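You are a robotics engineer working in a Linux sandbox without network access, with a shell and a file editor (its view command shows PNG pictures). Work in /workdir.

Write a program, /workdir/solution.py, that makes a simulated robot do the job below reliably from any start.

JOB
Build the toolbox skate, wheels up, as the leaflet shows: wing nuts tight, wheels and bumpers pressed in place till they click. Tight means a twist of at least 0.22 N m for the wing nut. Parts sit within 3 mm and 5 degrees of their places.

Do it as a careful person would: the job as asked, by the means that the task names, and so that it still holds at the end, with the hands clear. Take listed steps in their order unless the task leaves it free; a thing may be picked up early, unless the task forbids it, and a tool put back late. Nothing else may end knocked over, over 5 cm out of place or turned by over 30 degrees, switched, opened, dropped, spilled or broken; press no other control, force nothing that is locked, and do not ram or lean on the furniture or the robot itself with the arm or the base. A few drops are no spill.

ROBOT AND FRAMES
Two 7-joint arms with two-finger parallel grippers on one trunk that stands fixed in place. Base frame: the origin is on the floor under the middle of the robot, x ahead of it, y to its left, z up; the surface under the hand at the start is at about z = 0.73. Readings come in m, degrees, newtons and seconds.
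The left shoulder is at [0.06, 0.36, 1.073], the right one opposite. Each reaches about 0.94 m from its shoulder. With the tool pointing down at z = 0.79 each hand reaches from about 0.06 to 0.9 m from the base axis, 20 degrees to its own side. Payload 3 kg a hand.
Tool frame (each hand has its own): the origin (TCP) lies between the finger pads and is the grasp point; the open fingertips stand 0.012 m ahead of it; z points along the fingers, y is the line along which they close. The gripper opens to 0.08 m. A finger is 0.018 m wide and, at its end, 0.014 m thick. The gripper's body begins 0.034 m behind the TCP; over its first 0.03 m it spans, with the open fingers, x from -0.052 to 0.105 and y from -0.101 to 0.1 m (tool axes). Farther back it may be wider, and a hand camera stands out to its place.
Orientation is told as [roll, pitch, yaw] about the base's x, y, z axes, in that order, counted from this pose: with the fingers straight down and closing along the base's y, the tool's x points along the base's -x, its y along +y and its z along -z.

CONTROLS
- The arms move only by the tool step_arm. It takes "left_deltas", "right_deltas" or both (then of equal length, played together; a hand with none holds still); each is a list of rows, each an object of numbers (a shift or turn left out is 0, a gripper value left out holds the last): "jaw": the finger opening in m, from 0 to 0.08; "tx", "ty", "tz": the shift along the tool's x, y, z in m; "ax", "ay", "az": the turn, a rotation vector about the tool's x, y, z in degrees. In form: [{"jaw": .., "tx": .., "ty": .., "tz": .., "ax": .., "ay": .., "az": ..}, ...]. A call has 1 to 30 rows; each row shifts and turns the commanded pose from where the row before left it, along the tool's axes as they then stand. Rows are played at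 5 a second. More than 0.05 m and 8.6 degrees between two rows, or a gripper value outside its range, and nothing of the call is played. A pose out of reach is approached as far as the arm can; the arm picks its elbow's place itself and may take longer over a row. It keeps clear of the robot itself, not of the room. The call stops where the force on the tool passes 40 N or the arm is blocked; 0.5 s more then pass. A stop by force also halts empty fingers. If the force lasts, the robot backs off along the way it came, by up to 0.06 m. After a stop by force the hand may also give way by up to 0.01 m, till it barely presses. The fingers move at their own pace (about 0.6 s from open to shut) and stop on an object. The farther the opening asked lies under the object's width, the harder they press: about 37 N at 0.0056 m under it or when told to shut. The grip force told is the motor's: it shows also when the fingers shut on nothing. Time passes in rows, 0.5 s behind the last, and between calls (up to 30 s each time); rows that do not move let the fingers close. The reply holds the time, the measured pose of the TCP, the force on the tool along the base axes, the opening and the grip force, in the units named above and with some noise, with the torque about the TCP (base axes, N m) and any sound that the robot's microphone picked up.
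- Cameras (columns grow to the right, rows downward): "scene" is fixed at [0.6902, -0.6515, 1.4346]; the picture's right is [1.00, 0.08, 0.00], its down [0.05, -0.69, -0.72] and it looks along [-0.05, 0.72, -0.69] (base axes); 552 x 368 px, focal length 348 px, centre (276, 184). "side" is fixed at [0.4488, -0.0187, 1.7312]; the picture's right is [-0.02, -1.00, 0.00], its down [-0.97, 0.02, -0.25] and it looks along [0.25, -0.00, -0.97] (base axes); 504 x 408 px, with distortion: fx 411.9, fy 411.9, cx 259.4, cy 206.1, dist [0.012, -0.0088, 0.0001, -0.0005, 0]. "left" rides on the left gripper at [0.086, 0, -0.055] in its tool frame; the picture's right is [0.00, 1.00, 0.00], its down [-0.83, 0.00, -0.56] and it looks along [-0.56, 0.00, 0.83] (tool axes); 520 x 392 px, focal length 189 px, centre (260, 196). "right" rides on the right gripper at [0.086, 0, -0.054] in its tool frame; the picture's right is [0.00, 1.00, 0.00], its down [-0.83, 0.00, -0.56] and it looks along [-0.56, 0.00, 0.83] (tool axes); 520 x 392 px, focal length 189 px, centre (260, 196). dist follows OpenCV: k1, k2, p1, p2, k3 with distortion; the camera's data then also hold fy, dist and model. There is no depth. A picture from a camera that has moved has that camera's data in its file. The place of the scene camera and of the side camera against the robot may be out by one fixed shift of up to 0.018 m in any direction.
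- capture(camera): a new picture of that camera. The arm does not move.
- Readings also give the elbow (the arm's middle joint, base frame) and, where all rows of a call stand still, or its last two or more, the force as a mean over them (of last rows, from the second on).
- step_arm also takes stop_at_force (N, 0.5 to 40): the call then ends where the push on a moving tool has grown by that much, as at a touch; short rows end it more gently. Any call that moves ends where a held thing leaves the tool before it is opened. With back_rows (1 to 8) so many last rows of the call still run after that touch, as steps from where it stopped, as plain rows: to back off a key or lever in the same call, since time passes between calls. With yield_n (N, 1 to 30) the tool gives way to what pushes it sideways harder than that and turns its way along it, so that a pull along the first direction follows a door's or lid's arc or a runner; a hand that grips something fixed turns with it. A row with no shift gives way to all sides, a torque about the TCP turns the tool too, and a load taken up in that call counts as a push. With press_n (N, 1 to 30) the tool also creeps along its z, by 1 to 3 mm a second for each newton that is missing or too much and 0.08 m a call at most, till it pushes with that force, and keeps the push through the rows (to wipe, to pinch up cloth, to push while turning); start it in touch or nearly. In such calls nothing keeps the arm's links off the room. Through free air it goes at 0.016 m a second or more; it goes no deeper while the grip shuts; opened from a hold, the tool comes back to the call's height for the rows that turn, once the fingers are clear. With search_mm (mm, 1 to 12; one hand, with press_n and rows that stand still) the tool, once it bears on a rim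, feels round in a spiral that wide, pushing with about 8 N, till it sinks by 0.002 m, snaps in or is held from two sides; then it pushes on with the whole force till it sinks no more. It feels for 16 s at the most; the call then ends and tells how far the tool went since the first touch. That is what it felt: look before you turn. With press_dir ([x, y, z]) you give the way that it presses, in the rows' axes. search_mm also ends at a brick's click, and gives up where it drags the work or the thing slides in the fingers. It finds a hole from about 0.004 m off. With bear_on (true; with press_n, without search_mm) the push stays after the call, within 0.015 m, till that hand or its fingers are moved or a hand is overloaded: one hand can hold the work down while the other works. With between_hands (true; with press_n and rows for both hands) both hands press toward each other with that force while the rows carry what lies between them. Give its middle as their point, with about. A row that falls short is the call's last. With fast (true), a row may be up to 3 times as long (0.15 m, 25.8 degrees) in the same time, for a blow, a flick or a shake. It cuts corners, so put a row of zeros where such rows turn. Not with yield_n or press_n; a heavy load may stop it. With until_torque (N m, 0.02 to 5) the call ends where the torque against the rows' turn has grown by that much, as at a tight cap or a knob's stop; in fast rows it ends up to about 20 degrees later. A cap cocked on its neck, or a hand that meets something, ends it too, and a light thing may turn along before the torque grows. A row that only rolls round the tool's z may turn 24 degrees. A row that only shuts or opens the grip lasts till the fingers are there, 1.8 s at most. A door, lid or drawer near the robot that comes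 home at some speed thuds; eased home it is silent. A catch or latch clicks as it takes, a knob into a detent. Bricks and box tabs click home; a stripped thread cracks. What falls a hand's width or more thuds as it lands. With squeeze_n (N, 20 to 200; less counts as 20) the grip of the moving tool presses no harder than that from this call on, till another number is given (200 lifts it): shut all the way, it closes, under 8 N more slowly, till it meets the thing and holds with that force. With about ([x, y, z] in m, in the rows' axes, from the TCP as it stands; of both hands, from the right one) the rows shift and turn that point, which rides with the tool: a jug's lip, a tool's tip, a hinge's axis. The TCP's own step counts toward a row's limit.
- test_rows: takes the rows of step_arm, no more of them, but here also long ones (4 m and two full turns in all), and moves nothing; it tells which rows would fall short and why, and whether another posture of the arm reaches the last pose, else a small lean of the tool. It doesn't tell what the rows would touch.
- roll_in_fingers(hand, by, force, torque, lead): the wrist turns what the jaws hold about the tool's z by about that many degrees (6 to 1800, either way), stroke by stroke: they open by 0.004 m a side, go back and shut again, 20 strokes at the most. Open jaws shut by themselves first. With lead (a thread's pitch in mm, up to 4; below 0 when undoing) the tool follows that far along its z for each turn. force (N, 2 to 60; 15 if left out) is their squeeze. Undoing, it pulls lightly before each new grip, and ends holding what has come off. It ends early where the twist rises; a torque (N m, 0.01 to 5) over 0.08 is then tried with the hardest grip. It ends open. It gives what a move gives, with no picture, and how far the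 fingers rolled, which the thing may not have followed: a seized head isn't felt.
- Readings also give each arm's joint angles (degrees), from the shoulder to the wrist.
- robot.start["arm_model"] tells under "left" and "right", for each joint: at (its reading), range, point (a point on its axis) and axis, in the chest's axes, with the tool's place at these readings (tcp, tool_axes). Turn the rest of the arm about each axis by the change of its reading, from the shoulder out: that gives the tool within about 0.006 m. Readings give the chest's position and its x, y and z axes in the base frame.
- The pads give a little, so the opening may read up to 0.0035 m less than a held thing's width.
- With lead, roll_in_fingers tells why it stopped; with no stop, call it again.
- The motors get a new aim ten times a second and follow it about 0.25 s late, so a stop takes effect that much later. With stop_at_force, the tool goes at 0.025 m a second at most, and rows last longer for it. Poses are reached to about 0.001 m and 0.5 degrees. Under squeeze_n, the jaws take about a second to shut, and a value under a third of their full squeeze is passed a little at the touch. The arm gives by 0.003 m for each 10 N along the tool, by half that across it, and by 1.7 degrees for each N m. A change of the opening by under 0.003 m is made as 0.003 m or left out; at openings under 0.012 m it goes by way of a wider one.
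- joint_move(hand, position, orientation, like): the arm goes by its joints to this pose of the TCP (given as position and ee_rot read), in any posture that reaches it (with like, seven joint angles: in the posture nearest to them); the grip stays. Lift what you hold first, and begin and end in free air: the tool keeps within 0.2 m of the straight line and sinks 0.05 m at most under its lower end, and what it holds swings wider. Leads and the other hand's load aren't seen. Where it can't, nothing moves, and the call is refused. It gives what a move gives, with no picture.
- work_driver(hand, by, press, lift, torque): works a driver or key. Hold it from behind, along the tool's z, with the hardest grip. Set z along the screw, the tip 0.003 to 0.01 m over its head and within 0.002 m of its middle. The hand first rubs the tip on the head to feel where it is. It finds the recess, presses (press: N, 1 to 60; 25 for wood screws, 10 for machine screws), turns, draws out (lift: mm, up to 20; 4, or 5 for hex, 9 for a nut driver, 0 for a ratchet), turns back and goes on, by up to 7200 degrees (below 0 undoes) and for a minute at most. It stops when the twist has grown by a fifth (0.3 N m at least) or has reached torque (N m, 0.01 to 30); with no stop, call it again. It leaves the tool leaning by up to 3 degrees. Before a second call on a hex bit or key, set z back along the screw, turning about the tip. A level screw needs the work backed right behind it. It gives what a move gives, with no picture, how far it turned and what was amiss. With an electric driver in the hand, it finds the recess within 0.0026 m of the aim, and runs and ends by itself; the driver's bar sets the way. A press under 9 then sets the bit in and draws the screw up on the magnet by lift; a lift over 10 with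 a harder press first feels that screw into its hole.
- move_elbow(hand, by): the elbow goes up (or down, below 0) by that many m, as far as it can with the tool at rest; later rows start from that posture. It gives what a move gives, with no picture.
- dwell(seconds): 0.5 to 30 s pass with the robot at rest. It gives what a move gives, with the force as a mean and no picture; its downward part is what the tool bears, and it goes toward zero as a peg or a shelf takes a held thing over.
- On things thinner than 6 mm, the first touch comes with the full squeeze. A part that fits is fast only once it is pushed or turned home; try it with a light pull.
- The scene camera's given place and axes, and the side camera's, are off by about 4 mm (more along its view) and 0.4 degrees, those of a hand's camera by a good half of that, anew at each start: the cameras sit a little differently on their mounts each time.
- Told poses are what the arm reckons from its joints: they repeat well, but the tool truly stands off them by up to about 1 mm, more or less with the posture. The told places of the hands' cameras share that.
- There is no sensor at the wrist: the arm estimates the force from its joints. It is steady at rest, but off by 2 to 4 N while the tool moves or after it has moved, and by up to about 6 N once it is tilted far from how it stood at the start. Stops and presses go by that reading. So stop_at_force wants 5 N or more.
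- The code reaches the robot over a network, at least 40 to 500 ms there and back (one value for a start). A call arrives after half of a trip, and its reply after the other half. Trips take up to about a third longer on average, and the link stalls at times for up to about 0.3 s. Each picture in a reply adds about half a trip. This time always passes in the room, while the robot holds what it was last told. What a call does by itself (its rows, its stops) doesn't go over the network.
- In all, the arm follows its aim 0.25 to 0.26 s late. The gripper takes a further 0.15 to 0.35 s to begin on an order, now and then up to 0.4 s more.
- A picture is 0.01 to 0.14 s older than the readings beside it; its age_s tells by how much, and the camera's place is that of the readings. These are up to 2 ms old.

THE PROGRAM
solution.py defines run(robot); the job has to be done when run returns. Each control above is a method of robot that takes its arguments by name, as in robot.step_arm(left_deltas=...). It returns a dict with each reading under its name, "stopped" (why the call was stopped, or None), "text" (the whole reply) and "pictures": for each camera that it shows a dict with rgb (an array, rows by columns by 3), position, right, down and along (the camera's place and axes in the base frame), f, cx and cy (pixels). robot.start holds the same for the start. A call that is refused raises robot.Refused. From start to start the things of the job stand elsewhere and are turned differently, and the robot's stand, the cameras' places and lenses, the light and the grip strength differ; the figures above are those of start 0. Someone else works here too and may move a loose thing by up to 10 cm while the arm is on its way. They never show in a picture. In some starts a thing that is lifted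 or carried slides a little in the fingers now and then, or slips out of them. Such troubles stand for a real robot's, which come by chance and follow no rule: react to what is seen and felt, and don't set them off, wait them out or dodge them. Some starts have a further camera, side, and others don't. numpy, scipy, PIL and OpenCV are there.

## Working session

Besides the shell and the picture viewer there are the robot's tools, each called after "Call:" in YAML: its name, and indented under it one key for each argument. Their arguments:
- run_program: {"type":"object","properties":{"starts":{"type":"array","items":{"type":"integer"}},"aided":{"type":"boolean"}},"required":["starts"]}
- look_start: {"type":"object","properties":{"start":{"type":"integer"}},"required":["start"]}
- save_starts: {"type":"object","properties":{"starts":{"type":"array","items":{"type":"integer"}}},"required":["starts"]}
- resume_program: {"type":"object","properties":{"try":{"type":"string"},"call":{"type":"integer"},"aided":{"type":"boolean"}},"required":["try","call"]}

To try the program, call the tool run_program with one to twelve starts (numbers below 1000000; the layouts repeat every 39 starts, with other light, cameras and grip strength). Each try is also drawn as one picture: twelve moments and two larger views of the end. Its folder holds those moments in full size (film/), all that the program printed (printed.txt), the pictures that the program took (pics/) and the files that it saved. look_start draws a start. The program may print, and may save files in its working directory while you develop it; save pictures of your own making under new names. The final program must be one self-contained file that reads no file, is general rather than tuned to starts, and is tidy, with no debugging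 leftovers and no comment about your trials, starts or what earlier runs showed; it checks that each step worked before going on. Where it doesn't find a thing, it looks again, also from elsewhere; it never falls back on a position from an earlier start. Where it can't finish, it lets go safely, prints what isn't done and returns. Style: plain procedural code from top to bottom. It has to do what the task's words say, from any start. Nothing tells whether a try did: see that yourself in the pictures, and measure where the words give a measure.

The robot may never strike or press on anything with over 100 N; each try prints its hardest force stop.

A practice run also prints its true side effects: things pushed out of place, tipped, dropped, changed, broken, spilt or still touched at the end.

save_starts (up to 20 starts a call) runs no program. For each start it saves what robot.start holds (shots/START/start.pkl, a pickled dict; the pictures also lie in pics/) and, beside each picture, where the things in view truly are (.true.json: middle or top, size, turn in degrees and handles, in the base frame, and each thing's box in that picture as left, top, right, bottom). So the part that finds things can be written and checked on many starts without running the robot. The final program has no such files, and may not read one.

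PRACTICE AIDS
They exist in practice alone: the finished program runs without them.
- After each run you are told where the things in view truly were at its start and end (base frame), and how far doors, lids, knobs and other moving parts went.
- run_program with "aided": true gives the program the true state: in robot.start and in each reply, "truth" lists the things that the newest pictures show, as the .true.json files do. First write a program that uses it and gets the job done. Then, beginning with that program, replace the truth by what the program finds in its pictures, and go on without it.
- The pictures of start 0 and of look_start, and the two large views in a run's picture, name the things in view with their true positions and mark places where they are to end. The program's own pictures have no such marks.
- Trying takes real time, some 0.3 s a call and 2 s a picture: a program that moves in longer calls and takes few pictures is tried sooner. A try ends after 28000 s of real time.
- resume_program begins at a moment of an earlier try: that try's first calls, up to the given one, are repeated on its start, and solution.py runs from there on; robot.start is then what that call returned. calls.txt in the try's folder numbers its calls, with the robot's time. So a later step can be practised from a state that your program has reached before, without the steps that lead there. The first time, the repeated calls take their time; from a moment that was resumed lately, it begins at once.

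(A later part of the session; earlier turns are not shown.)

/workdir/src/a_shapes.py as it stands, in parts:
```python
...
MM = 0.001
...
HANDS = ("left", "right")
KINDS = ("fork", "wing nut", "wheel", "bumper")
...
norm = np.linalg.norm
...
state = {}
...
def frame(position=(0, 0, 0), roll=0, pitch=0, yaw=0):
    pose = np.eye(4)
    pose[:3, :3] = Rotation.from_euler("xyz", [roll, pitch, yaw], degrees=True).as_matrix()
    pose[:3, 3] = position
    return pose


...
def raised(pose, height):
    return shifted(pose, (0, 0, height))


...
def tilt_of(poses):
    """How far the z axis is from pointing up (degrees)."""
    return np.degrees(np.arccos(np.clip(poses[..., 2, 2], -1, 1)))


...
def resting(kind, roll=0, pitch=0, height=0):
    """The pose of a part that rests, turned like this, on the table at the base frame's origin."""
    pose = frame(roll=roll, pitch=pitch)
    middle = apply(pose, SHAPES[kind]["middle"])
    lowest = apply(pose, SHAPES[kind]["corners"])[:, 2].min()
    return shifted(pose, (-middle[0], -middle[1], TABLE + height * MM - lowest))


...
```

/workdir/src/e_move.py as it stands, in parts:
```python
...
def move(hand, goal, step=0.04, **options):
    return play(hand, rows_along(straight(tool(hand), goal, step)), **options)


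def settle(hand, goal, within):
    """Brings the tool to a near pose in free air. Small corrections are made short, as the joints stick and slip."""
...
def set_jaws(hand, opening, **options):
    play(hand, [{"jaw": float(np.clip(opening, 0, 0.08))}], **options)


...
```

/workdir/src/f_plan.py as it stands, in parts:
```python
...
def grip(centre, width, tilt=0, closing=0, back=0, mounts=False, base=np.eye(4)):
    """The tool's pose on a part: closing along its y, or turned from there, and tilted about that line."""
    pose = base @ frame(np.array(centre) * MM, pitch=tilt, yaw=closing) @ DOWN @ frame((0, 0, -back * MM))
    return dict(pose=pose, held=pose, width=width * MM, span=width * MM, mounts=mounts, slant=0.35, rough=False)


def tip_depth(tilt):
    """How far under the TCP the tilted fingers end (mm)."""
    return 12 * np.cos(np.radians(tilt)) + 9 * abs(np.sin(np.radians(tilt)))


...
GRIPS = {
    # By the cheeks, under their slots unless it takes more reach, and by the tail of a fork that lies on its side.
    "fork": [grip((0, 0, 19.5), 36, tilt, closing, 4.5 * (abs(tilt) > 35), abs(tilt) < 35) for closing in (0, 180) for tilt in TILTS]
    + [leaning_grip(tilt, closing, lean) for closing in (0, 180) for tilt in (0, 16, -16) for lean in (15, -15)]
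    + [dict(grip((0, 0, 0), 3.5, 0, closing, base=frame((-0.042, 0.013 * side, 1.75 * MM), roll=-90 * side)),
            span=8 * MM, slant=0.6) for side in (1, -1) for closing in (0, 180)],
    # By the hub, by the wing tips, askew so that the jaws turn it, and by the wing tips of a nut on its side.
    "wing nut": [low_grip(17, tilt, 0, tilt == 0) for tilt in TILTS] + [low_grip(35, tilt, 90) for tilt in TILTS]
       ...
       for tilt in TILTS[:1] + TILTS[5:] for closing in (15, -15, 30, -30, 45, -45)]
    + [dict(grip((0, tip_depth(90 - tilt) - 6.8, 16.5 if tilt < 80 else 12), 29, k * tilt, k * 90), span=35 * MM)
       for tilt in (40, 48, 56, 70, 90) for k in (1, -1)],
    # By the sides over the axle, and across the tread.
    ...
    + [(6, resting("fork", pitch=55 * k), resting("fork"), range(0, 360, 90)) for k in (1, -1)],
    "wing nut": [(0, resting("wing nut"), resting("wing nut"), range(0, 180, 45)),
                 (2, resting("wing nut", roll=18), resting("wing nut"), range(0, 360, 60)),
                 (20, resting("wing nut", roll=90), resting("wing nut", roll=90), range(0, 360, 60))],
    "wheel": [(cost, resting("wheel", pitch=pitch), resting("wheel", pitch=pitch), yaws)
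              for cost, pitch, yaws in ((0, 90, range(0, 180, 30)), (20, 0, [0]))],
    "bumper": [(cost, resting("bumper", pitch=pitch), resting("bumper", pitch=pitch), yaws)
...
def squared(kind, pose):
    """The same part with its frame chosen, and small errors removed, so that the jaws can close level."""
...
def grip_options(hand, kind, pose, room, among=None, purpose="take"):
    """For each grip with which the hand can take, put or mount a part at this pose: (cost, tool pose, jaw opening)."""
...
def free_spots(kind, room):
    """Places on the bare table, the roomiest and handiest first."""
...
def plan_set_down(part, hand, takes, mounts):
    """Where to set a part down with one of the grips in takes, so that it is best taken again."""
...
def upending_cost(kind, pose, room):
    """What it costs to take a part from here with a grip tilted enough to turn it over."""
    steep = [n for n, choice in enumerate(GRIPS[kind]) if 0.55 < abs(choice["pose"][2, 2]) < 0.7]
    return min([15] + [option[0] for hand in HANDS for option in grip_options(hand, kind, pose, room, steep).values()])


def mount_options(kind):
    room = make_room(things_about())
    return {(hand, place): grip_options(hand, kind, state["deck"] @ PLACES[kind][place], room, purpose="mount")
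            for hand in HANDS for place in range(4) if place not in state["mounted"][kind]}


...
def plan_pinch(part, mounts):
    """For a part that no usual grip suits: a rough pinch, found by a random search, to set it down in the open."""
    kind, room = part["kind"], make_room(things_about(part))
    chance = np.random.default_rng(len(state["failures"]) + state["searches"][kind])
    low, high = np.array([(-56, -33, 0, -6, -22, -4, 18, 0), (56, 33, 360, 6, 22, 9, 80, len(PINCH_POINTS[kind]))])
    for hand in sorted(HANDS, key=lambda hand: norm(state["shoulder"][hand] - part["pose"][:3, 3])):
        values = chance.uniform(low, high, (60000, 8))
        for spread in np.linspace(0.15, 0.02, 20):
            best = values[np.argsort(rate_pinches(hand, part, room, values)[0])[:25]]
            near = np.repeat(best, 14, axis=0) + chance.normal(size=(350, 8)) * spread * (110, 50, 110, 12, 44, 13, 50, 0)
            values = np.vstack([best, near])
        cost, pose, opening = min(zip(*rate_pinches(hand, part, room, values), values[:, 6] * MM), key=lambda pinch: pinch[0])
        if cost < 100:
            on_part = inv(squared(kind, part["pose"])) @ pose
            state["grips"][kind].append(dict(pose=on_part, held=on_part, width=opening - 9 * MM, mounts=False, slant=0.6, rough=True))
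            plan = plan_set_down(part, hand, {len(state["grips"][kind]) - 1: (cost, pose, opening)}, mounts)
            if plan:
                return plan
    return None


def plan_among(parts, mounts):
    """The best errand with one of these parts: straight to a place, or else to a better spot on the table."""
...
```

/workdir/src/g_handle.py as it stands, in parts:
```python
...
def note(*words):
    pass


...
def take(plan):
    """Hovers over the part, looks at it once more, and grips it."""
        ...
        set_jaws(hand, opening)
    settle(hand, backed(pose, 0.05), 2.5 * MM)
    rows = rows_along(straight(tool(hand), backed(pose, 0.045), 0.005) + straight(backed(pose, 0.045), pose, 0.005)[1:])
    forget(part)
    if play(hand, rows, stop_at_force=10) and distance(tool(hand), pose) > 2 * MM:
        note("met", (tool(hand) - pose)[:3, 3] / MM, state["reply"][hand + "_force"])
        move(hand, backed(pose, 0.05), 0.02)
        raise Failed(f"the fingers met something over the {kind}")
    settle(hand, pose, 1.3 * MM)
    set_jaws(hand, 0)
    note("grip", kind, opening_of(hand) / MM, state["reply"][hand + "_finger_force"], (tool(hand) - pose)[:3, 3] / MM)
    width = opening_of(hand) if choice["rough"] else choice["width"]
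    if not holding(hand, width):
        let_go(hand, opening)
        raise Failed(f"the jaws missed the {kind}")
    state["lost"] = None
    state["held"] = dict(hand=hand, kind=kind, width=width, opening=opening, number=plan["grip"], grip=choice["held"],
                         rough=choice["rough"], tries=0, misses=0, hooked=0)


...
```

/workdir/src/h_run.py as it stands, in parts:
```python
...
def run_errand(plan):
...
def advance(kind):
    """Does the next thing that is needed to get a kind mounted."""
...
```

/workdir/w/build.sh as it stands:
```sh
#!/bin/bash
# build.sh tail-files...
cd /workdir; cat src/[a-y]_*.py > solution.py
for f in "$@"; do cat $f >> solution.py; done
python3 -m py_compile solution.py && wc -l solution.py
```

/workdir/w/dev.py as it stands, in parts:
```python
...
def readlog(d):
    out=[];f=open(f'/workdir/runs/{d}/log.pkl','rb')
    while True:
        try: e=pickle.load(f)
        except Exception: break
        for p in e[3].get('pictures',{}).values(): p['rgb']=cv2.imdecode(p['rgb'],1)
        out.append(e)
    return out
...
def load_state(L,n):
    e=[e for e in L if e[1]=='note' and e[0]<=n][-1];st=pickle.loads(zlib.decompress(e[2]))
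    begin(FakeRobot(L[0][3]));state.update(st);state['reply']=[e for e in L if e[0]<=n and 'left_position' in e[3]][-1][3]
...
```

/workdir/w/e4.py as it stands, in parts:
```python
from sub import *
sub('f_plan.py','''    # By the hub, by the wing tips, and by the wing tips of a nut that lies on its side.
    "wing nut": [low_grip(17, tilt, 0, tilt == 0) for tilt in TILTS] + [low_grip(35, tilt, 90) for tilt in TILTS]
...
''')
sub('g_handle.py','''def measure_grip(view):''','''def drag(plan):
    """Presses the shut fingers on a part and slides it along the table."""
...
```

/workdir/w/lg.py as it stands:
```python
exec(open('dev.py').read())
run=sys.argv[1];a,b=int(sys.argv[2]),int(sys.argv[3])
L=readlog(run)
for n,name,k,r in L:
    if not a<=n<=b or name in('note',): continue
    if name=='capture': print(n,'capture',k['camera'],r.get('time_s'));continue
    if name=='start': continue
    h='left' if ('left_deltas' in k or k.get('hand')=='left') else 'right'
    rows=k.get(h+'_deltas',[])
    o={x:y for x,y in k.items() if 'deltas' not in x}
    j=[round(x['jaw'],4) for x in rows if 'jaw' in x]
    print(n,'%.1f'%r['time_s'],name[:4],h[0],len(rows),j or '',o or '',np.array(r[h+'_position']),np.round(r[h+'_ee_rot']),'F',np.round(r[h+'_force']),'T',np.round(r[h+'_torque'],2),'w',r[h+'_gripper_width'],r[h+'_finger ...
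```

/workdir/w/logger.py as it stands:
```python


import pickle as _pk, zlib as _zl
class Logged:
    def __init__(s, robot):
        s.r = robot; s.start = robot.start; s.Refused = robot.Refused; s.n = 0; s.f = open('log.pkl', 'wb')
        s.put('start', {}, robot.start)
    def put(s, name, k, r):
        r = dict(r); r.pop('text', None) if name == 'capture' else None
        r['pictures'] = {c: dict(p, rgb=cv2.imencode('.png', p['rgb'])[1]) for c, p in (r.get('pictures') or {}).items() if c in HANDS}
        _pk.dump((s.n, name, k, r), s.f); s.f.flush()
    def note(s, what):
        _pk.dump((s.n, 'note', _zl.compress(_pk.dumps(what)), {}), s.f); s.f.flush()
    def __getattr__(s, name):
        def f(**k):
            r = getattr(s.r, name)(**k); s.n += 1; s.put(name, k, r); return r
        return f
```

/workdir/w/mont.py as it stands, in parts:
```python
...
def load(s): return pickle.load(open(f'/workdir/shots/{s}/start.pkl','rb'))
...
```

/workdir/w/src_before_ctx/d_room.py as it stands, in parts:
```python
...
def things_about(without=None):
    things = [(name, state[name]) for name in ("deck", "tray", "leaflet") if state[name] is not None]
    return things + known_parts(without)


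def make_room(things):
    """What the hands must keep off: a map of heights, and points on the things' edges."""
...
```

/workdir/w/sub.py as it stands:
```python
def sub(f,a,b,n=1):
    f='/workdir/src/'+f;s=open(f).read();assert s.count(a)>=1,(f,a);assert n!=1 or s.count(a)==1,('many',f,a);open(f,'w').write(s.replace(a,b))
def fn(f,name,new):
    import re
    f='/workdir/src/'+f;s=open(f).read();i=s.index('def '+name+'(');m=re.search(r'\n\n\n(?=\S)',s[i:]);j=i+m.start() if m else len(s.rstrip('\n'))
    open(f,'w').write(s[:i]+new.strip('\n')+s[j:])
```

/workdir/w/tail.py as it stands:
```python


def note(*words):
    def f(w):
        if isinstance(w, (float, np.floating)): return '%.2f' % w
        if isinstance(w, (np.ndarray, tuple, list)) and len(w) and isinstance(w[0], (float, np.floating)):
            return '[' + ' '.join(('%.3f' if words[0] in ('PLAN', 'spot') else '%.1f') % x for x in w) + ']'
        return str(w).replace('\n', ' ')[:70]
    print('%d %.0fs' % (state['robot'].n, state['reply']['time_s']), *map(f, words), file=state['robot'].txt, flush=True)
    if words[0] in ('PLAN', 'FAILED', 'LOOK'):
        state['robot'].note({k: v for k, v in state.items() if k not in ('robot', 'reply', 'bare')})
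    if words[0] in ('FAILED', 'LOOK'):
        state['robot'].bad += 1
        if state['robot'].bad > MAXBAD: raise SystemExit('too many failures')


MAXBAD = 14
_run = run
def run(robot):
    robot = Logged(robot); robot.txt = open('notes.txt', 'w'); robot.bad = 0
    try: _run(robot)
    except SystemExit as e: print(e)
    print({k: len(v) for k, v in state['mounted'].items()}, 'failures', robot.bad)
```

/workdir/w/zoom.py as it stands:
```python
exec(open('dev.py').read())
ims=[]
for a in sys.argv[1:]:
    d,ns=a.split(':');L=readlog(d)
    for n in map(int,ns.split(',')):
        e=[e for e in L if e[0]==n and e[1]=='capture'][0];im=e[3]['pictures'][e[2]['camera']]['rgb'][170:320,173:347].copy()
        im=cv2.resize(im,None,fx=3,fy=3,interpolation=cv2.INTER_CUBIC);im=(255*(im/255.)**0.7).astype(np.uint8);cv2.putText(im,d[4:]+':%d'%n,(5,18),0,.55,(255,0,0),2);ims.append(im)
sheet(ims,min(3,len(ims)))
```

```bash
cd /workdir/src && cat > /tmp/e1.py <<'EOF'
from sub import *
sub('f_plan.py', '''    + [dict(grip((0, tip_depth(90 - tilt) - 6.8, 16.5 if tilt < 80 else 12), 29, k * tilt, k * 90), span=35 * MM)
       for tilt in (40, 48, 56, 70, 90) for k in (1, -1)],''',
'''    + [dict(grip((0, tip_depth(90 - tilt) - 6.8, 12), 32, k * tilt, k * 90), span=35 * MM, dips=True)
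       for tilt in (70, 80, 90) for k in (1, -1)],''')
sub('f_plan.py', 'mounts=mounts, slant=0.35, rough=False)', 'mounts=mounts, slant=0.35, rough=False, dips=False)')
sub('f_plan.py', '''            state["grips"][kind].append(dict(pose=on_part, held=on_part, width=opening - 9 * MM, mounts=False, slant=0.6, rough=True))''',
'''            state["grips"][kind].append(dict(grip((0, 0, 0), opening / MM - 9), pose=on_part, held=on_part, slant=0.6, rough=True))''')
sub('f_plan.py', '''                 (2, resting("wing nut", roll=18), resting("wing nut"), range(0, 360, 60)),
''', '''                 (1, resting("wing nut", roll=18), resting("wing nut"), range(0, 360, 60)),
                 (3, resting("wing nut", roll=32), resting("wing nut"), range(0, 360, 60)),
''')
sub('g_handle.py', '''    settle(hand, pose, 1.3 * MM)
    set_jaws(hand, 0)
''', '''    settle(hand, pose, 1.3 * MM)
    if choice["dips"]:  # One wing's tip lies on the table, so the fingertips go right down to it.
        move(hand, raised(pose, -4 * MM), 0.5 * MM, stop_at_force=5)
    set_jaws(hand, 0)
''')
EOF
PYTHONPATH=/workdir/w python3 /tmp/e1.py; cd ..; cat > w/x3.py <<'EOF'


def run(robot):
    import pickle, zlib, glob
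    robot = Logged(robot); robot.txt = open('notes.txt', 'w'); robot.bad = 0
    global MAXBAD
    MAXBAD = 8
    for d in RUNS:
        f = open(f"/workdir/runs/{d}/log.pkl", "rb"); last = None; hit = None
        while True:
            try: e = pickle.load(f)
            except EOFError: break
            if hit is not None and e[0] > hit + 0: break
            if e[1] == "note": last = e
            if hit is None and abs(e[3].get("time_s", -9) - robot.start["time_s"]) < 0.4 and e[1] == "capture": hit = e[0]
        if hit is not None and last[0] == hit: break
    print(d, hit)
    state.update(pickle.loads(zlib.decompress(last[2])), robot=robot, reply=robot.start)
    state["grips"] = {kind: list(GRIPS[kind]) for kind in KINDS}; state["failures"] = []
    if "left_position" not in robot.start: print("no readings")
    body(robot)
    robot.txt.close(); print(open('notes.txt').read())


RUNS = ["026_start139", "026_start142", "026_start128"]
def body(robot):
    for i in range(5):
        lying = [p for p in state["loose"] if p["kind"] == "wing nut" and tilt_of(p["pose"]) > 30]
        if i and not lying and not state["held"] and not state["lost"]:
            p = state["loose"][-1]; pl = plan_among([p], mount_options("wing nut"))
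            try: take(pl)
            except Failed as t: note("FAILED", t)
            break
        try:
            if lying and not state["held"] and not state["lost"]:
                run_errand(plan_among(lying, mount_options("wing nut")))
            else: advance("wing nut")
        except Failed as t: note("FAILED", t)
EOF
w/build.sh w/logger.py w/x3.py; python3 - <<'EOF'
import os;os.chdir('/workdir/w')
exec(open('dev.py').read())
for d,n in (('026_start139',297),('026_start139',312),('026_start142',469),('026_start128',263),('026_start128',285),('026_start139',249)):
    L=readlog(d);load_state(L,n);state["grips"] = {kind: list(GRIPS[kind]) for kind in KINDS}; state["failures"] = []
    lying = [p for p in state["loose"] if p["kind"] == "wing nut" and tilt_of(p["pose"]) > 30]
    p=plan_among(lying,mount_options("wing nut"))
    print(d,n,[ (e[1],list(e[3].keys())[:3]) for e in L if e[0]==n][:1],p and (p['hand'],p['grip'],p['cost'],180-tilt_of(p['take'][1]),180-tilt_of(p['put'][1]),tilt_of(p['release']),p['rest'][:3,3]))
EOF
```

```text
2077 solution.py
026_start139 297 [('capture', ['stopped', 'taken', 'pictures'])] ('right', 82, np.float64(14.26080172911735), np.float64(10.000000000000085), np.float64(48.0), np.float64(31.99999999999999), array([0.41  , 0.1475, 0.73  ]))
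026_start139 312 [('capture', ['stopped', 'taken', 'pictures'])] ('left', 80, np.float64(13.668531094678057), np.float64(20.00000000000003), np.float64(38.0), np.float64(32.0), array([0.41  , 0.1475, 0.73  ]))
026_start142 469 [('capture', ['stopped', 'taken', 'pictures'])] ('left', 84, np.float64(40.83917040103791), np.float64(0.0), np.float64(0.0), np.float64(89.99999999999999), array([ 0.4125, -0.0968,  0.7383]))
026_start128 263 [('capture', ['stopped', 'taken', 'pictures'])] ('right', 82, np.float64(11.794189073902844), np.float64(10.000000000000028), np.float64(48.0), np.float64(31.99999999999999), array([0.4125, 0.115 , 0.73  ]))
026_start128 285 [('capture', ['stopped', 'taken', 'pictures'])] ('left', 82, np.float64(10.778816613310056), np.float64(9.999999999999972), np.float64(48.0), np.float64(31.99999999999999), array([0.41, 0.17, 0.73]))
026_start139 249 [('capture', ['stopped', 'taken', 'pictures'])] ('left', 84, np.float64(39.899501538147646), np.float64(0.0), np.float64(0.0), np.float64(89.99999999999999), array([ 0.41  , -0.1243,  0.7383]))
```

```bash
cd /workdir/w && python3 - <<'EOF'
exec(open('dev.py').read())
for d,n in (('026_start142',469),('026_start139',249)):
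    L=readlog(d);load_state(L,n);state["grips"] = {kind: list(GRIPS[kind]) for kind in KINDS}; state["failures"] = []
    part = [p for p in state["loose"] if p["kind"] == "wing nut" and tilt_of(p["pose"]) > 30][0]
    room=make_room(things_about(part)); mounts=mount_options("wing nut")
    print({k:list(v) for k,v in mounts.items()})
    for h in HANDS:
        takes=grip_options(h,"wing nut",squared("wing nut",part["pose"]),room)
        print(h,{k:round(v[0],1) for k,v in takes.items()})
        p=plan_set_down(part,h,takes,mounts)
        print(p and (p['hand'],p['grip'],p['cost'],180-tilt_of(p['take'][1]),180-tilt_of(p['put'][1]),tilt_of(p['release']),p['rest'][:3,3]))
        for x,y in free_spots("wing nut",room)[:3]:
            for roll in (18,32,40):
                print('  ',x,y,roll,[{k:round(v[0],1) for k,v in grip_options(h,"wing nut",frame((x,y,0),yaw=yaw)@resting("wing nut",roll=roll),room,takes,"put").items()} for yaw in range(0,360,60)])
EOF
```

```text
{('left', 3): [0], ('right', 3): [0]}
left {81: np.float64(2.7), 84: np.float64(1.1), 85: np.float64(1.1)}
('left', 84, np.float64(36.83917040103791), np.float64(0.0), np.float64(0.0), np.float64(89.99999999999999), array([ 0.4125, -0.0968,  0.7383]))
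   0.4125000000000003 -0.030000000000020677 18 [{}, {}, {}, {}, {}, {}]
   0.4125000000000003 -0.030000000000020677 32 [{}, {}, {}, {}, {}, {}]
   0.4125000000000003 -0.030000000000020677 40 [{81: np.float64(3.5)}, {}, {84: np.float64(2.9)}, {81: np.float64(2.6), 84: np.float64(2.2)}, {81: np.float64(1.6), 84: np.float64(2.3)}, {81: np.float64(2.9), 84: np.float64(3.3)}]
   0.4125000000000003 -0.08750000000001945 18 [{}, {}, {}, {}, {}, {}]
   0.4125000000000003 -0.08750000000001945 32 [{}, {}, {}, {}, {}, {}]
   0.4125000000000003 -0.08750000000001945 40 [{81: np.float64(3.6)}, {}, {84: np.float64(2.8)}, {81: np.float64(2.6), 84: np.float64(2.2)}, {81: np.float64(2.3), 84: np.float64(2.7)}, {81: np.float64(1.5), 84: np.float64(2.5)}]
   0.4100000000000003 0.02499999999997815 18 [{}, {}, {}, {}, {}, {}]
   0.4100000000000003 0.02499999999997815 32 [{}, {}, {}, {}, {}, {}]
   0.4100000000000003 0.02499999999997815 40 [{81: np.float64(3.3), 84: np.float64(4.0)}, {}, {84: np.float64(3.1)}, {81: np.float64(2.5), 84: np.float64(2.2)}, {81: np.float64(1.5), 84: np.float64(2.3)}, {81: np.float64(1.4)}]
right {}
None
   0.4125000000000003 -0.030000000000020677 18 [{}, {}, {}, {}, {}, {}]
   0.4125000000000003 -0.030000000000020677 32 [{}, {}, {}, {}, {}, {}]
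   0.4125000000000003 -0.030000000000020677 40 [{}, {}, {}, {}, {}, {}]
   0.4125000000000003 -0.08750000000001945 18 [{}, {}, {}, {}, {}, {}]
   0.4125000000000003 -0.08750000000001945 32 [{}, {}, {}, {}, {}, {}]
   0.4125000000000003 -0.08750000000001945 40 [{}, {}, {}, {}, {}, {}]
   0.4100000000000003 0.02499999999997815 18 [{}, {}, {}, {}, {}, {}]
   0.4100000000000003 0.02499999999997815 32 [{}, {}, {}, {}, {}, {}]
   0.4100000000000003 0.02499999999997815 40 [{}, {}, {}, {}, {}, {}]
{('left', 2): [0], ('right', 2): [0]}
left {84: np.float64(0.5), 85: np.float64(0.8)}
('left', 84, np.float64(35.899501538147646), np.float64(0.0), np.float64(0.0), np.float64(89.99999999999999), array([ 0.41  , -0.1243,  0.7383]))
   0.4100000000000003 -0.11500000000001886 18 [{}, {}, {}, {}, {}, {}]
   0.4100000000000003 -0.11500000000001886 32 [{}, {}, {}, {}, {}, {}]
   0.4100000000000003 -0.11500000000001886 40 [{}, {}, {84: np.float64(2.7)}, {84: np.float64(2.2)}, {}, {}]
   0.4100000000000003 0.14749999999997554 18 [{}, {}, {}, {}, {}, {}]
   0.4100000000000003 0.14749999999997554 32 [{}, {}, {}, {}, {}, {}]
   0.4100000000000003 0.14749999999997554 40 [{84: np.float64(3.7)}, {}, {}, {}, {}, {84: np.float64(2.3)}]
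   0.35750000000000026 -0.09750000000001924 18 [{}, {}, {}, {}, {}, {}]
   0.35750000000000026 -0.09750000000001924 32 [{}, {}, {}, {}, {}, {}]
   0.35750000000000026 -0.09750000000001924 40 [{}, {}, {84: np.float64(3.8)}, {84: np.float64(2.2)}, {84: np.float64(2.3)}, {}]
right {81: np.float64(2.0)}
('right', 81, np.float64(37.95279066681107), np.float64(20.0), np.float64(20.0), np.float64(89.99999999999999), array([ 0.41  , -0.1243,  0.7383]))
   0.4100000000000003 -0.11500000000001886 18 [{}, {}, {}, {}, {}, {}]
   0.4100000000000003 -0.11500000000001886 32 [{}, {}, {}, {}, {}, {}]
   0.4100000000000003 -0.11500000000001886 40 [{}, {}, {}, {81: np.float64(2.7)}, {}, {81: np.float64(1.2)}]
   0.4100000000000003 0.14749999999997554 18 [{}, {}, {}, {}, {}, {}]
   0.4100000000000003 0.14749999999997554 32 [{}, {}, {}, {}, {}, {}]
   0.4100000000000003 0.14749999999997554 40 [{81: np.float64(2.3)}, {}, {}, {}, {}, {81: np.float64(1.0)}]
   0.35750000000000026 -0.09750000000001924 18 [{}, {}, {}, {}, {}, {}]
   0.35750000000000026 -0.09750000000001924 32 [{}, {}, {}, {}, {}, {}]
   0.35750000000000026 -0.09750000000001924 40 [{81: np.float64(1.9)}, {81: np.float64(3.4)}, {}, {81: np.float64(3.1)}, {81: np.float64(1.1)}, {81: np.float64(1.1)}]
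```

```bash
cd /workdir/src && cat > /tmp/e1.py <<'EOF'
from sub import *
sub('f_plan.py', '''    "wing nut": [(0, resting("wing nut"), resting("wing nut"), range(0, 180, 45)),
                 (1, resting("wing nut", roll=18), resting("wing nut"), range(0, 360, 60)),
                 (3, resting("wing nut", roll=32), resting("wing nut"), range(0, 360, 60)),
                 (20, resting("wing nut", roll=90), resting("wing nut", roll=90), range(0, 360, 60))],
''', '''    "wing nut": [(0, resting("wing nut"), resting("wing nut"), range(0, 180, 45))]
    + [(cost, resting("wing nut", roll=roll), resting("wing nut"), range(0, 360, 60)) for cost, roll in ((2, 30), (4, 39))]
    + [(20, resting("wing nut", roll=90), resting("wing nut", roll=90), range(0, 360, 60))],
''')
sub('f_plan.py', 'if 0.55 < abs(choice["pose"][2, 2]) < 0.7]', 'if choice["dips"] or 0.55 < abs(choice["pose"][2, 2]) < 0.7]')
EOF
PYTHONPATH=/workdir/w python3 /tmp/e1.py; cd ..; python3 - <<'EOF'
s=open('/workdir/w/x3.py').read()
a=s.index('            if hit is not None and e[0]'); b=s.index('    print(d, hit)')
s=s[:a]+'''            if e[1] == "note":
                last = e
                if hit is not None: break
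            if hit is None and abs(e[3].get("time_s", -9) - robot.start["time_s"]) < 0.3 and norm(np.subtract(e[3].get("left_position", 0), robot.start["left_position"])) < 0.002: hit = e[0]
        if hit is not None: break
'''+s[b:]
open('/workdir/w/x3.py','w').write(s)
EOF
w/build.sh w/logger.py w/x3.py; cd w; python3 - <<'EOF'
exec(open('dev.py').read())
for d,n in (('026_start139',297),('026_start139',312),('026_start142',469),('026_start128',263),('026_start128',285),('026_start139',249)):
    L=readlog(d);load_state(L,n);state["grips"] = {kind: list(GRIPS[kind]) for kind in KINDS}; state["failures"] = []
    lying = [p for p in state["loose"] if p["kind"] == "wing nut" and tilt_of(p["pose"]) > 30]
    p=plan_among(lying,mount_options("wing nut"))
    print(d,n,[ e[1] for e in L if e[0]==n-1][:1],p and (p['hand'],p['grip'],p['cost'],180-tilt_of(p['take'][1]),180-tilt_of(p['put'][1]),tilt_of(p['release']),p['rest'][:3,3]))
EOF
```

```text
2077 solution.py
026_start139 297 ['step_arm'] ('left', 80, np.float64(13.841649519897206), np.float64(20.00000000000003), np.float64(40.0), np.float64(30.000000000000004), array([0.41  , 0.1475, 0.73  ]))
026_start139 312 ['step_arm'] ('left', 80, np.float64(12.735182667410665), np.float64(20.00000000000003), np.float64(40.0), np.float64(30.000000000000004), array([0.41  , 0.1475, 0.73  ]))
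026_start142 469 ['step_arm'] ('left', 84, np.float64(13.90267789358751), np.float64(0.0), np.float64(50.99999999999997), np.float64(39.0), array([ 0.4125, -0.0875,  0.73  ]))
026_start128 263 ['step_arm'] ('right', 82, np.float64(11.404975246128817), np.float64(10.000000000000028), np.float64(50.0), np.float64(29.999999999999993), array([0.4125, 0.115 , 0.73  ]))
026_start128 285 ['move_elbow'] ('left', 82, np.float64(10.389566780921047), np.float64(9.999999999999972), np.float64(50.0), np.float64(29.999999999999993), array([0.41, 0.17, 0.73]))
026_start139 249 ['step_arm'] ('right', 81, np.float64(11.217573235416289), np.float64(20.0), np.float64(31.00000000000003), np.float64(39.0), array([0.41  , 0.1475, 0.73  ]))
```

Call:
resume_program:
  try: "026_start139"
  call: 296

```text
start 139: the program ran to its end; ended at 908 s after 38 calls; force stops 1, the hardest at 40 N; side effects: skate bumper3 is still touched; picture: runs/027_start139/film.png
truly, at the start (base frame, m): wheel fork middle [0.826, 0.306, 0.751], turned 173.0 degrees; wheel fork middle [0.472, 0.25, 0.751], turned -154.0 degrees; wheel fork middle [0.743, 0.369, 0.751], turned 16.0 degrees; wheel fork middle [0.699, 0.232, 0.751], turned 155.0 degrees; wing nut middle [0.71, -0.172, 0.739], turned -138.0 degrees; wing nut middle [0.626, -0.234, 0.739], turned -7.0 degrees; wing nut middle [0.785, -0.16, 0.739], turned 42.0 degrees; wing nut middle [0.73, -0.401, 0.739], turned -135.0 degrees; skate wheel middle [0.601, 0.211, 0.75], turned -144.0 degrees; skate wheel middle [0.738, 0.054, 0.76], turned -84.0 degrees; skate wheel middle [0.431, 0.016, 0.75], turned 96.0 degrees; skate wheel middle [0.695, -0.278, 0.75], turned -50.0 degrees; corner bumper middle [0.5, -0.375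, 0.737], turned 92.0 degrees; corner bumper middle [0.53, -0.288, 0.737], turned 6.0 degrees; corner bumper middle [0.835, -0.293, 0.737], turned -24.0 degrees; corner bumper middle [0.858, -0.376, 0.737], turned -65.0 degrees
truly, at the end (base frame, m): wheel fork middle [0.555, 0.077, 0.759], turned 0.0 degrees; wheel fork middle [0.552, -0.098, 0.759], turned 180.0 degrees; wheel fork middle [0.636, 0.076, 0.759], turned -1.0 degrees; wheel fork middle [0.634, -0.098, 0.759], turned 180.0 degrees; wing nut middle [0.553, -0.066, 0.751], turned 149.0 degrees; wing nut middle [0.36, 0.174, 0.737], turned 45.0 degrees; wing nut middle [0.636, 0.044, 0.751], turned 122.0 degrees; wing nut middle [0.635, -0.066, 0.751], turned -33.0 degrees; skate wheel middle [0.601, 0.211, 0.75], turned -144.0 degrees; skate wheel middle [0.738, 0.054, 0.76], turned -84.0 degrees; skate wheel middle [0.431, 0.016, 0.75], turned 96.0 degrees; skate wheel middle [0.695, -0.278, 0.75], turned -50.0 degrees; corner bumper middle [0.5, -0.375, 0.737], turned 92.0 degrees; corner bumper middle [0.53, -0.288, 0.737], turned 6.0 degrees; corner bumper middle [0.835, -0.294, 0.737], turned -24.0 degrees; corner bumper middle [0.858, -0.376, 0.737], turned -65.0 degrees
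026_start139 296
```

Call:
resume_program:
  try: "026_start139"
  call: 248

```text
start 139: the program crashed; ended at 718 s after 16 calls; force stops 2, the hardest at 40 N; side effects: none; picture: runs/028_start139/film.png
truly, at the start (base frame, m): wheel fork middle [0.826, 0.306, 0.751], turned 173.0 degrees; wheel fork middle [0.472, 0.25, 0.751], turned -154.0 degrees; wheel fork middle [0.743, 0.369, 0.751], turned 16.0 degrees; wheel fork middle [0.699, 0.232, 0.751], turned 155.0 degrees; wing nut middle [0.71, -0.172, 0.739], turned -138.0 degrees; wing nut middle [0.626, -0.234, 0.739], turned -7.0 degrees; wing nut middle [0.785, -0.16, 0.739], turned 42.0 degrees; wing nut middle [0.73, -0.401, 0.739], turned -135.0 degrees; skate wheel middle [0.601, 0.211, 0.75], turned -144.0 degrees; skate wheel middle [0.738, 0.054, 0.76], turned -84.0 degrees; skate wheel middle [0.431, 0.016, 0.75], turned 96.0 degrees; skate wheel middle [0.695, -0.278, 0.75], turned -50.0 degrees; corner bumper middle [0.5, -0.375, 0.737], turned 92.0 degrees; corner bumper middle [0.53, -0.288, 0.737], turned 6.0 degrees; corner bumper middle [0.835, -0.293, 0.737], turned -24.0 degrees; corner bumper middle [0.858, -0.376, 0.737], turned -65.0 degrees
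truly, at the end (base frame, m): wheel fork middle [0.555, 0.077, 0.759], turned 0.0 degrees; wheel fork middle [0.552, -0.098, 0.759], turned 180.0 degrees; wheel fork middle [0.636, 0.076, 0.759], turned -1.0 degrees; wheel fork middle [0.634, -0.098, 0.759], turned 180.0 degrees; wing nut middle [0.553, -0.066, 0.751], turned 149.0 degrees; wing nut middle [0.398, -0.093, 0.737], turned 11.0 degrees; wing nut middle [0.636, 0.044, 0.751], turned 122.0 degrees; wing nut middle [0.635, -0.066, 0.751], turned -33.0 degrees; skate wheel middle [0.601, 0.211, 0.75], turned -144.0 degrees; skate wheel middle [0.738, 0.054, 0.76], turned -84.0 degrees; skate wheel middle [0.431, 0.016, 0.75], turned 96.0 degrees; skate wheel middle [0.695, -0.278, 0.75], turned -50.0 degrees; corner bumper middle [0.5, -0.375, 0.737], turned 92.0 degrees; corner bumper middle [0.53, -0.288, 0.737], turned 6.0 degrees; corner bumper middle [0.835, -0.293, 0.737], turned -24.0 degrees; corner bumper middle [0.858, -0.376, 0.737], turned -65.0 degrees
026_start139 248
Traceback (most recent call last):
  File "solution.py", line 2060, in run
    body(robot)
    ~~~~^^^^^^^
  File "solution.py", line 2075, in body
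    run_errand(plan_among(lying, mount_options("wing nut")))
    ~~~~~~~~~~^^^^^^^^^^^^^^^^^^^^^^^^^^^^^^^^^^^^^^^^^^^^^^
  File "solution.py", line 1964, in run_errand
    part = plan["part"]
           ~~~~^^^^^^^^
TypeError: 'NoneType' object is not subscriptable
```

Call:
resume_program:
  try: "026_start128"
  call: 262

```text
start 128: the program crashed; ended at 795 s after 21 calls; force stops 0; side effects: none; picture: runs/029_start128/film.png
truly, at the start (base frame, m): wheel fork middle [0.407, 0.119, 0.751], turned -126.0 degrees; wheel fork middle [0.588, 0.281, 0.751], turned -93.0 degrees; wheel fork middle [0.725, 0.297, 0.751], turned 12.0 degrees; wheel fork middle [0.81, 0.373, 0.751], turned -28.0 degrees; wing nut middle [0.528, -0.242, 0.739], turned 112.0 degrees; wing nut middle [0.603, -0.233, 0.739], turned -46.0 degrees; wing nut middle [0.44, -0.116, 0.739], turned 145.0 degrees; wing nut middle [0.619, -0.321, 0.739], turned 21.0 degrees; skate wheel middle [0.723, 0.053, 0.76], turned -88.0 degrees; skate wheel middle [0.725, -0.017, 0.76], turned -88.0 degrees; skate wheel middle [0.726, -0.125, 0.756], turned -146.0 degrees; skate wheel middle [0.756, -0.211, 0.749], turned -86.0 degrees; corner bumper middle [0.39, -0.009, 0.737], turned -81.0 degrees; corner bumper middle [0.678, -0.312, 0.737], turned -99.0 degrees; corner bumper middle [0.439, -0.184, 0.737], turned -166.0 degrees; corner bumper middle [0.362, -0.252, 0.737], turned -34.0 degrees
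truly, at the end (base frame, m): wheel fork middle [0.554, 0.128, 0.759], turned -1.0 degrees; wheel fork middle [0.552, -0.046, 0.759], turned 179.0 degrees; wheel fork middle [0.636, 0.127, 0.759], turned 0.0 degrees; wheel fork middle [0.633, -0.046, 0.759], turned 180.0 degrees; wing nut middle [0.552, -0.013, 0.751], turned 139.0 degrees; wing nut middle [0.421, 0.085, 0.737], turned -178.0 degrees; wing nut middle [0.634, -0.014, 0.751], turned 159.0 degrees; wing nut middle [0.553, 0.097, 0.751], turned 170.0 degrees; skate wheel middle [0.723, 0.053, 0.76], turned -88.0 degrees; skate wheel middle [0.725, -0.017, 0.76], turned -88.0 degrees; skate wheel middle [0.726, -0.125, 0.756], turned -146.0 degrees; skate wheel middle [0.756, -0.211, 0.749], turned -86.0 degrees; corner bumper middle [0.39, -0.009, 0.737], turned -81.0 degrees; corner bumper middle [0.678, -0.312, 0.737], turned -99.0 degrees; corner bumper middle [0.439, -0.184, 0.737], turned -166.0 degrees; corner bumper middle [0.362, -0.252, 0.737], turned -34.0 degrees
026_start128 262
Traceback (most recent call last):
  File "solution.py", line 2060, in run
    body(robot)
    ~~~~^^^^^^^
  File "solution.py", line 2075, in body
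    run_errand(plan_among(lying, mount_options("wing nut")))
    ~~~~~~~~~~^^^^^^^^^^^^^^^^^^^^^^^^^^^^^^^^^^^^^^^^^^^^^^
  File "solution.py", line 1964, in run_errand
    part = plan["part"]
           ~~~~^^^^^^^^
TypeError: 'NoneType' object is not subscriptable
```

Call:
resume_program:
  try: "026_start142"
  call: 468

```text
start 142: the program ran to its end; ended at 1381 s after 22 calls; force stops 0; side effects: skate nut2 is still touched; picture: runs/030_start142/film.png
truly, at the start (base frame, m): wheel fork middle [0.694, 0.31, 0.751], turned -170.0 degrees; wheel fork middle [0.592, 0.287, 0.751], turned 96.0 degrees; wheel fork middle [0.743, 0.108, 0.751], turned 87.0 degrees; wheel fork middle [0.718, 0.202, 0.751], turned 69.0 degrees; wing nut middle [0.499, -0.295, 0.739], turned -115.0 degrees; wing nut middle [0.447, -0.191, 0.739], turned 7.0 degrees; wing nut middle [0.661, -0.273, 0.739], turned 173.0 degrees; wing nut middle [0.378, -0.406, 0.739], turned -141.0 degrees; skate wheel middle [0.892, 0.253, 0.75], turned -142.0 degrees; skate wheel middle [0.748, -0.399, 0.75], turned -76.0 degrees; skate wheel middle [0.512, 0.194, 0.75], turned -6.0 degrees; skate wheel middle [0.559, -0.384, 0.75], turned -113.0 degrees; corner bumper middle [0.781, -0.304, 0.737], turned -5.0 degrees; corner bumper middle [0.851, -0.412, 0.737], turned -171.0 degrees; corner bumper middle [0.66, -0.432, 0.737], turned -93.0 degrees; corner bumper middle [0.416, -0.257, 0.737], turned -81.0 degrees
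truly, at the end (base frame, m): wheel fork middle [0.565, -0.146, 0.759], turned -178.0 degrees; wheel fork middle [0.647, -0.142, 0.759], turned -178.0 degrees; wheel fork middle [0.558, 0.028, 0.759], turned 2.0 degrees; wheel fork middle [0.64, 0.032, 0.759], turned 2.0 degrees; wing nut middle [0.646, -0.11, 0.751], turned -37.0 degrees; wing nut middle [0.413, -0.101, 0.74], turned -111.0 degrees; wing nut middle [0.56, -0.003, 0.751], turned 149.0 degrees; wing nut middle [0.642, 0.0, 0.751], turned 14.0 degrees; skate wheel middle [0.892, 0.253, 0.75], turned -142.0 degrees; skate wheel middle [0.748, -0.399, 0.75], turned -76.0 degrees; skate wheel middle [0.512, 0.194, 0.75], turned -6.0 degrees; skate wheel middle [0.559, -0.384, 0.75], turned -113.0 degrees; corner bumper middle [0.781, -0.304, 0.737], turned -5.0 degrees; corner bumper middle [0.851, -0.412, 0.737], turned -171.0 degrees; corner bumper middle [0.66, -0.432, 0.737], turned -93.0 degrees; corner bumper middle [0.416, -0.257, 0.737], turned -81.0 degrees
026_start142 468
```

```bash
cd /workdir && for r in 027_start139 028_start139 029_start128 030_start142; do echo == $r; cut -c1-150 runs/$r/notes.txt; done; cd w; python3 lg.py 027_start139 0 12 | cut -c1-200
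```

```text
== 027_start139
== 028_start139
== 029_start128
== 030_start142
1 824.0 step l 19 [0.047]  [0.4131 0.1499 0.7964] [ -0. -20. 150.] F [ 1. -1.  1.] T [0.13 0.12 0.07] w 0.0467 0.1 J   
2 826.2 move l 0  {'hand': 'left', 'by': 0.3} [0.4129 0.1497 0.7966] [  0. -20. 150.] F [-0.  0.  2.] T [-0.04 -0.03 -0.05] w 0.0467 0.0 J   
3 capture left None
4 829.4 step l 12  {'stop_at_force': 10} [0.4137 0.1498 0.7471] [ -0. -20. 150.] F [ 0. -1.  2.] T [0.17 0.   0.12] w 0.0467 0.0 J   
5 831.6 step l 10  {'stop_at_force': 5} [0.4136 0.1501 0.7449] [  0. -20. 150.] F [ 1. -2.  1.] T [0.29 0.07 0.11] w 0.0467 0.2 J  stopped in row 8 (left hand): the force on the tool changed by as muc
6 832.8 step l 1 [0.0]  [0.4136 0.1501 0.7449] [ -0. -20. 150.] F [ 0. -2.  1.] T [0.32 0.06 0.1 ] w 0.0148 29.6 J   
7 834.8 step l 5 [0.047]  [0.4136 0.15   0.7897] [ -0. -20. 150.] F [2. 0. 0.] T [ 0.1   0.27 -0.02] w 0.047 0.0 J   
8 836.7 step l 6 [0.08]  [0.411  0.1511 0.8799] [  0.  -0. 180.] F [-0. -1.  0.] T [ 0.21 -0.02 -0.17] w 0.08 0.1 J   
9 capture left None
10 843.5 step l 30 [0.08]  [0.4114 0.1516 0.8798] [ 0.  0. 43.] F [ 0. -0.  1.] T [ 0.05  0.11 -0.03] w 0.08 0.1 J   
11 845.3 step l 6   [0.4109 0.1509 0.88  ] [-0.  0. 80.] F [1. 0. 2.] T [ 0.1   0.06 -0.02] w 0.08 0.1 J   
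12 capture left None
```

```bash
cd /workdir/w; for r in 028_start139 029_start128 030_start142; do echo == $r; python3 lg.py $r 0 14 | grep -v capture | cut -c1-130; done; python3 zoom.py 028_start139:2 029_start128:2 030_start142:2 2>&1 | tail -1; grep -n capture ../runs/028_start139/calls.txt ../runs/029_start128/calls.txt ../runs/027_start139/calls.txt | head -30
```

```text
== 028_start139
1 694.5 step r 13 [0.047]  [ 0.4057 -0.1008  0.7958] [ -0.  20. 134.] F [ 2.  0. -1.] T [-0.1   0.22  0.07] w 0.047 0.1 J   
3 697.6 step r 11  {'stop_at_force': 10} [ 0.4055 -0.1018  0.7463] [  0.  20. 134.] F [ 3.  1. -0.] T [-0.16  0.34 -0.1 ] w 0.047 
4 699.3 step r 9  {'stop_at_force': 5} [ 0.4056 -0.1022  0.7447] [  0.  20. 134.] F [2. 1. 0.] T [-0.09  0.21  0.03] w 0.047 0.0 J
5 700.6 step r 1 [0.0]  [ 0.4052 -0.0998  0.7513] [ -0.  20. 134.] F [ 2.  2. -0.] T [-0.21  0.26 -0.24] w 0.0177 29.7 J  stopped 
6 702.5 step r 5 [0.047]  [ 0.405  -0.1008  0.7958] [ -0.  20. 134.] F [ 2.  0. -2.] T [-0.14  0.03 -0.12] w 0.0467 0.1 J   
7 705.1 step r 9 [0.08]  [ 0.4078 -0.1028  0.8805] [ 0.  0. 80.] F [-0.  0. -2.] T [-0.14 -0.21 -0.12] w 0.0795 0.1 J   
9 708.9 step r 15 [0.08]  [ 0.4082 -0.1031  0.88  ] [   0.    0. -180.] F [ 1. -1. -1.] T [0.   0.08 0.  ] w 0.0795 0.0 J   
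11 711.7 step r 7 [0.08]  [ 0.3997 -0.0975  0.8154] [  -0.    0. -140.] F [-0. -0. -0.] T [ 0.09 -0.04  0.18] w 0.0795 0.2 J   
13 714.9 step r 12 [0.08]  [ 0.3999 -0.0975  0.8155] [  0.   0. 140.] F [-1. -1. -1.] T [ 0.03 -0.18 -0.08] w 0.0795 0.1 J   
== 029_start128
1 748.9 step l 15   [0.4194 0.6595 0.9831] [ 0.  0. 10.] F [ 0. -0. -1.] T [-0.01 -0.02  0.13] w 0.0799 0.1 J   
2 751.5 join l 0  {'hand': 'left', 'position': [0.42, 0.66, 0.98], 'orientation': [0, 0, 9.999999999999998], 'like': [-40, 0, 0, 1
3 756.4 step r 21 [0.047]  [0.3918 0.1129 0.7941] [  0. -10. -19.] F [-1. -0.  0.] T [-0.05 -0.07 -0.11] w 0.0464 0.0 J   
5 759.6 step r 11  {'stop_at_force': 10} [0.3933 0.115  0.7464] [  0. -10. -19.] F [-1. -0.  1.] T [ 0.01 -0.1  -0.02] w 0.0464 0.
6 762.2 step r 10  {'stop_at_force': 5} [0.393  0.1147 0.7438] [  0. -10. -19.] F [-2.  1.  4.] T [-0.09 -0.21 -0.01] w 0.0464 0.1
7 763.9 step r 1 [0.0]  [0.3937 0.1145 0.7437] [  0. -10. -19.] F [-2. -2.  8.] T [-0.01 -0.11 -0.08] w 0.0327 36.5 J   
8 765.8 step r 20   [0.3986 0.1158 0.7607] [-17.  -4.  12.] F [-1.  0.  1.] T [-0.05 -0.11 -0.08] w 0.0 26.4 J  stopped in row 7 (
9 768.2 step r 6 [0.047]  [0.3957 0.1285 0.8036] [-17.  -4.  12.] F [-1. -1. -0.] T [ 0.17 -0.2  -0.05] w 0.0473 0.2 J   
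10 773.2 step r 21   [ 0.4198 -0.6601  0.9797] [ -0.  -0. -10.] F [-0.  0. -0.] T [-0.13 -0.07 -0.08] w 0.0473 0.1 J   
11 776.9 step l 15 [0.08]  [0.4104 0.1151 0.8806] [ -0.   0. -40.] F [ 0. -1. -0.] T [0.03 0.01 0.01] w 0.0799 0.2 J   
13 780.8 step l 15 [0.08]  [0.4109 0.1155 0.8801] [ 0. -0. 60.] F [ 1. -1. -0.] T [ 0.03  0.02 -0.01] w 0.0799 0.1 J   
== 030_start142
1 1340.0 step r 17   [ 0.4208 -0.6604  0.9795] [  0.  -0. -10.] F [-1.  1. -1.] T [-0.08 -0.08  0.07] w 0.0799 0.1 J   
2 1342.9 join r 0  {'hand': 'right', 'position': [0.42, -0.66, 0.98], 'orientation': [0, 0, -9.999999999999998], 'like': [-40, 0, 
3 1347.3 step l 19 [0.047]  [ 0.3885 -0.0419  0.7935] [ 0. -0. -2.] F [ 1.  1. -1.] T [0.02 0.19 0.24] w 0.0469 0.1 J   
5 1350.6 step l 12  {'stop_at_force': 10} [ 0.3904 -0.0408  0.744 ] [ 0. -0. -2.] F [ 1.  1. -2.] T [-0.11  0.17  0.24] w 0.0469 0
6 1352.7 step l 9  {'stop_at_force': 5} [ 0.3905 -0.0408  0.7425] [ 0. -0. -2.] F [ 0.  0. -0.] T [0.04 0.1  0.26] w 0.0468 0.1 J 
7 1354.4 step l 1 [0.0]  [ 0.3911 -0.0401  0.7421] [-0.  0. -2.] F [ 2.  0. -0.] T [0.03 0.26 0.19] w 0.0333 25.7 J   
8 1358.5 step l 17   [ 0.4125 -0.0902  0.7639] [  0.  51. -90.] F [-0.  1.  0.] T [-0.03 -0.01  0.06] w 0.0333 25.5 J   
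9 1359.8 move l 0  {'hand': 'left', 'by': 0.3} [ 0.4123 -0.0907  0.7644] [ -0.  51. -90.] F [ 1.  1. -1.] T [-0.03  0.13  0.25] w 
11 1361.0 step l 1   [ 0.4129 -0.0895  0.7566] [ -0.  51. -90.] F [ 1.  0. -0.] T [0.01 0.11 0.26] w 0.0333 26.0 J   
12 1364.4 step l 14  {'stop_at_force': 5} [ 0.4129 -0.0901  0.7453] [  0.  51. -90.] F [ 2.  1. -1.] T [-0.05  0.2   0.23] w 0.015
13 1366.4 step l 5 [0.047]  [ 0.4125 -0.0896  0.7899] [  0.  51. -90.] F [ 1.  0. -1.] T [-0.04  0.22  0.19] w 0.047 0.2 J   
14 1369.6 step l 12 [0.08]  [ 0.4136 -0.0945  0.8805] [ -0.  -0. -40.] F [ 1. -1. -2.] T [0.08 0.17 0.12] w 0.0799 0.1 J   
IndexError: list index out of range
../runs/028_start139/calls.txt:3:3 6.1 s capture
../runs/028_start139/calls.txt:5:5 8.1 s capture
../runs/028_start139/calls.txt:7:7 11.2 s capture
../runs/028_start139/calls.txt:9:9 15.0 s capture
../runs/028_start139/calls.txt:12:12 25.5 s capture
../runs/028_start139/calls.txt:14:14 27.4 s capture
../runs/028_start139/calls.txt:16:16 30.6 s capture
../runs/028_start139/calls.txt:18:18 34.3 s capture
../runs/028_start139/calls.txt:20:20 59.5 s capture
../runs/028_start139/calls.txt:24:24 69.3 s capture
../runs/028_start139/calls.txt:28:28 75.0 s capture
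../runs/028_start139/calls.txt:29:29 75.2 s capture
../runs/028_start139/calls.txt:31:31 79.2 s capture
../runs/028_start139/calls.txt:35:35 89.1 s capture
../runs/028_start139/calls.txt:39:39 95.7 s capture
../runs/028_start139/calls.txt:40:40 95.9 s capture
../runs/028_start139/calls.txt:44:44 109.1 s capture
../runs/028_start139/calls.txt:48:48 119.2 s capture
../runs/028_start139/calls.txt:52:52 125.5 s capture
../runs/028_start139/calls.txt:53:53 125.7 s capture
../runs/028_start139/calls.txt:56:56 134.3 s capture
../runs/028_start139/calls.txt:61:61 146.6 s capture
../runs/028_start139/calls.txt:67:67 154.2 s capture
../runs/028_start139/calls.txt:68:68 154.4 s capture
../runs/028_start139/calls.txt:72:72 165.8 s capture
../runs/028_start139/calls.txt:76:76 176.1 s capture
../runs/028_start139/calls.txt:109:109 292.9 s capture
../runs/028_start139/calls.txt:111:111 297.0 s capture
../runs/028_start139/calls.txt:115:115 306.4 s capture
../runs/028_start139/calls.txt:122:122 324.7 s capture
```

```bash
cd /workdir/src && cat > /tmp/e1.py <<'EOF'
from sub import *
sub('f_plan.py', '''    + [dict(grip((0, tip_depth(90 - tilt) - 6.8, 12), 32, k * tilt, k * 90), span=35 * MM, dips=True)
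       for tilt in (70, 80, 90) for k in (1, -1)],''', '''    + [dict(grip((0, tip_depth(90 - tilt) - 4, 10), 35, k * tilt, k * 90), rough=True)
       for tilt in (70, 80, 90) for k in (1, -1)],''')
sub('f_plan.py', 'rough=False, dips=False)', 'rough=False)')
sub('f_plan.py', 'if choice["dips"] or 0.55', 'if choice["rough"] or 0.55')
sub('f_plan.py', 'and by the wing tips of a nut on its side.', 'and across a nut on its side, however it rolls.')
sub('g_handle.py', '''    if choice["dips"]:  # One wing's tip lies on the table, so the fingertips go right down to it.
        move(hand, raised(pose, -4 * MM), 0.5 * MM, stop_at_force=5)
''', '')
EOF
PYTHONPATH=/workdir/w python3 /tmp/e1.py; cd ..; python3 - <<'EOF'
s=open('/workdir/w/x3.py').read()
a=s.index('def body')
s=s[:a]+'''def body(robot):
    for i in range(4):
        lying = [p for p in state["loose"] if p["kind"] == "wing nut" and tilt_of(p["pose"]) > 30]
        if i and not lying and not state["held"] and not state["lost"]:
            print("UPRIGHT after", i); break
        try:
            if lying and not state["held"] and not state["lost"]:
                m = mount_options("wing nut")
                run_errand(plan_among(lying, m) or plan_pinch(lying[0], m))
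            else: advance("wing nut")
        except Failed as t: note("FAILED", t)
'''
open('/workdir/w/x3.py','w').write(s)
EOF
w/build.sh w/logger.py w/tail.py w/x3.py
```

```text
2096 solution.py
```

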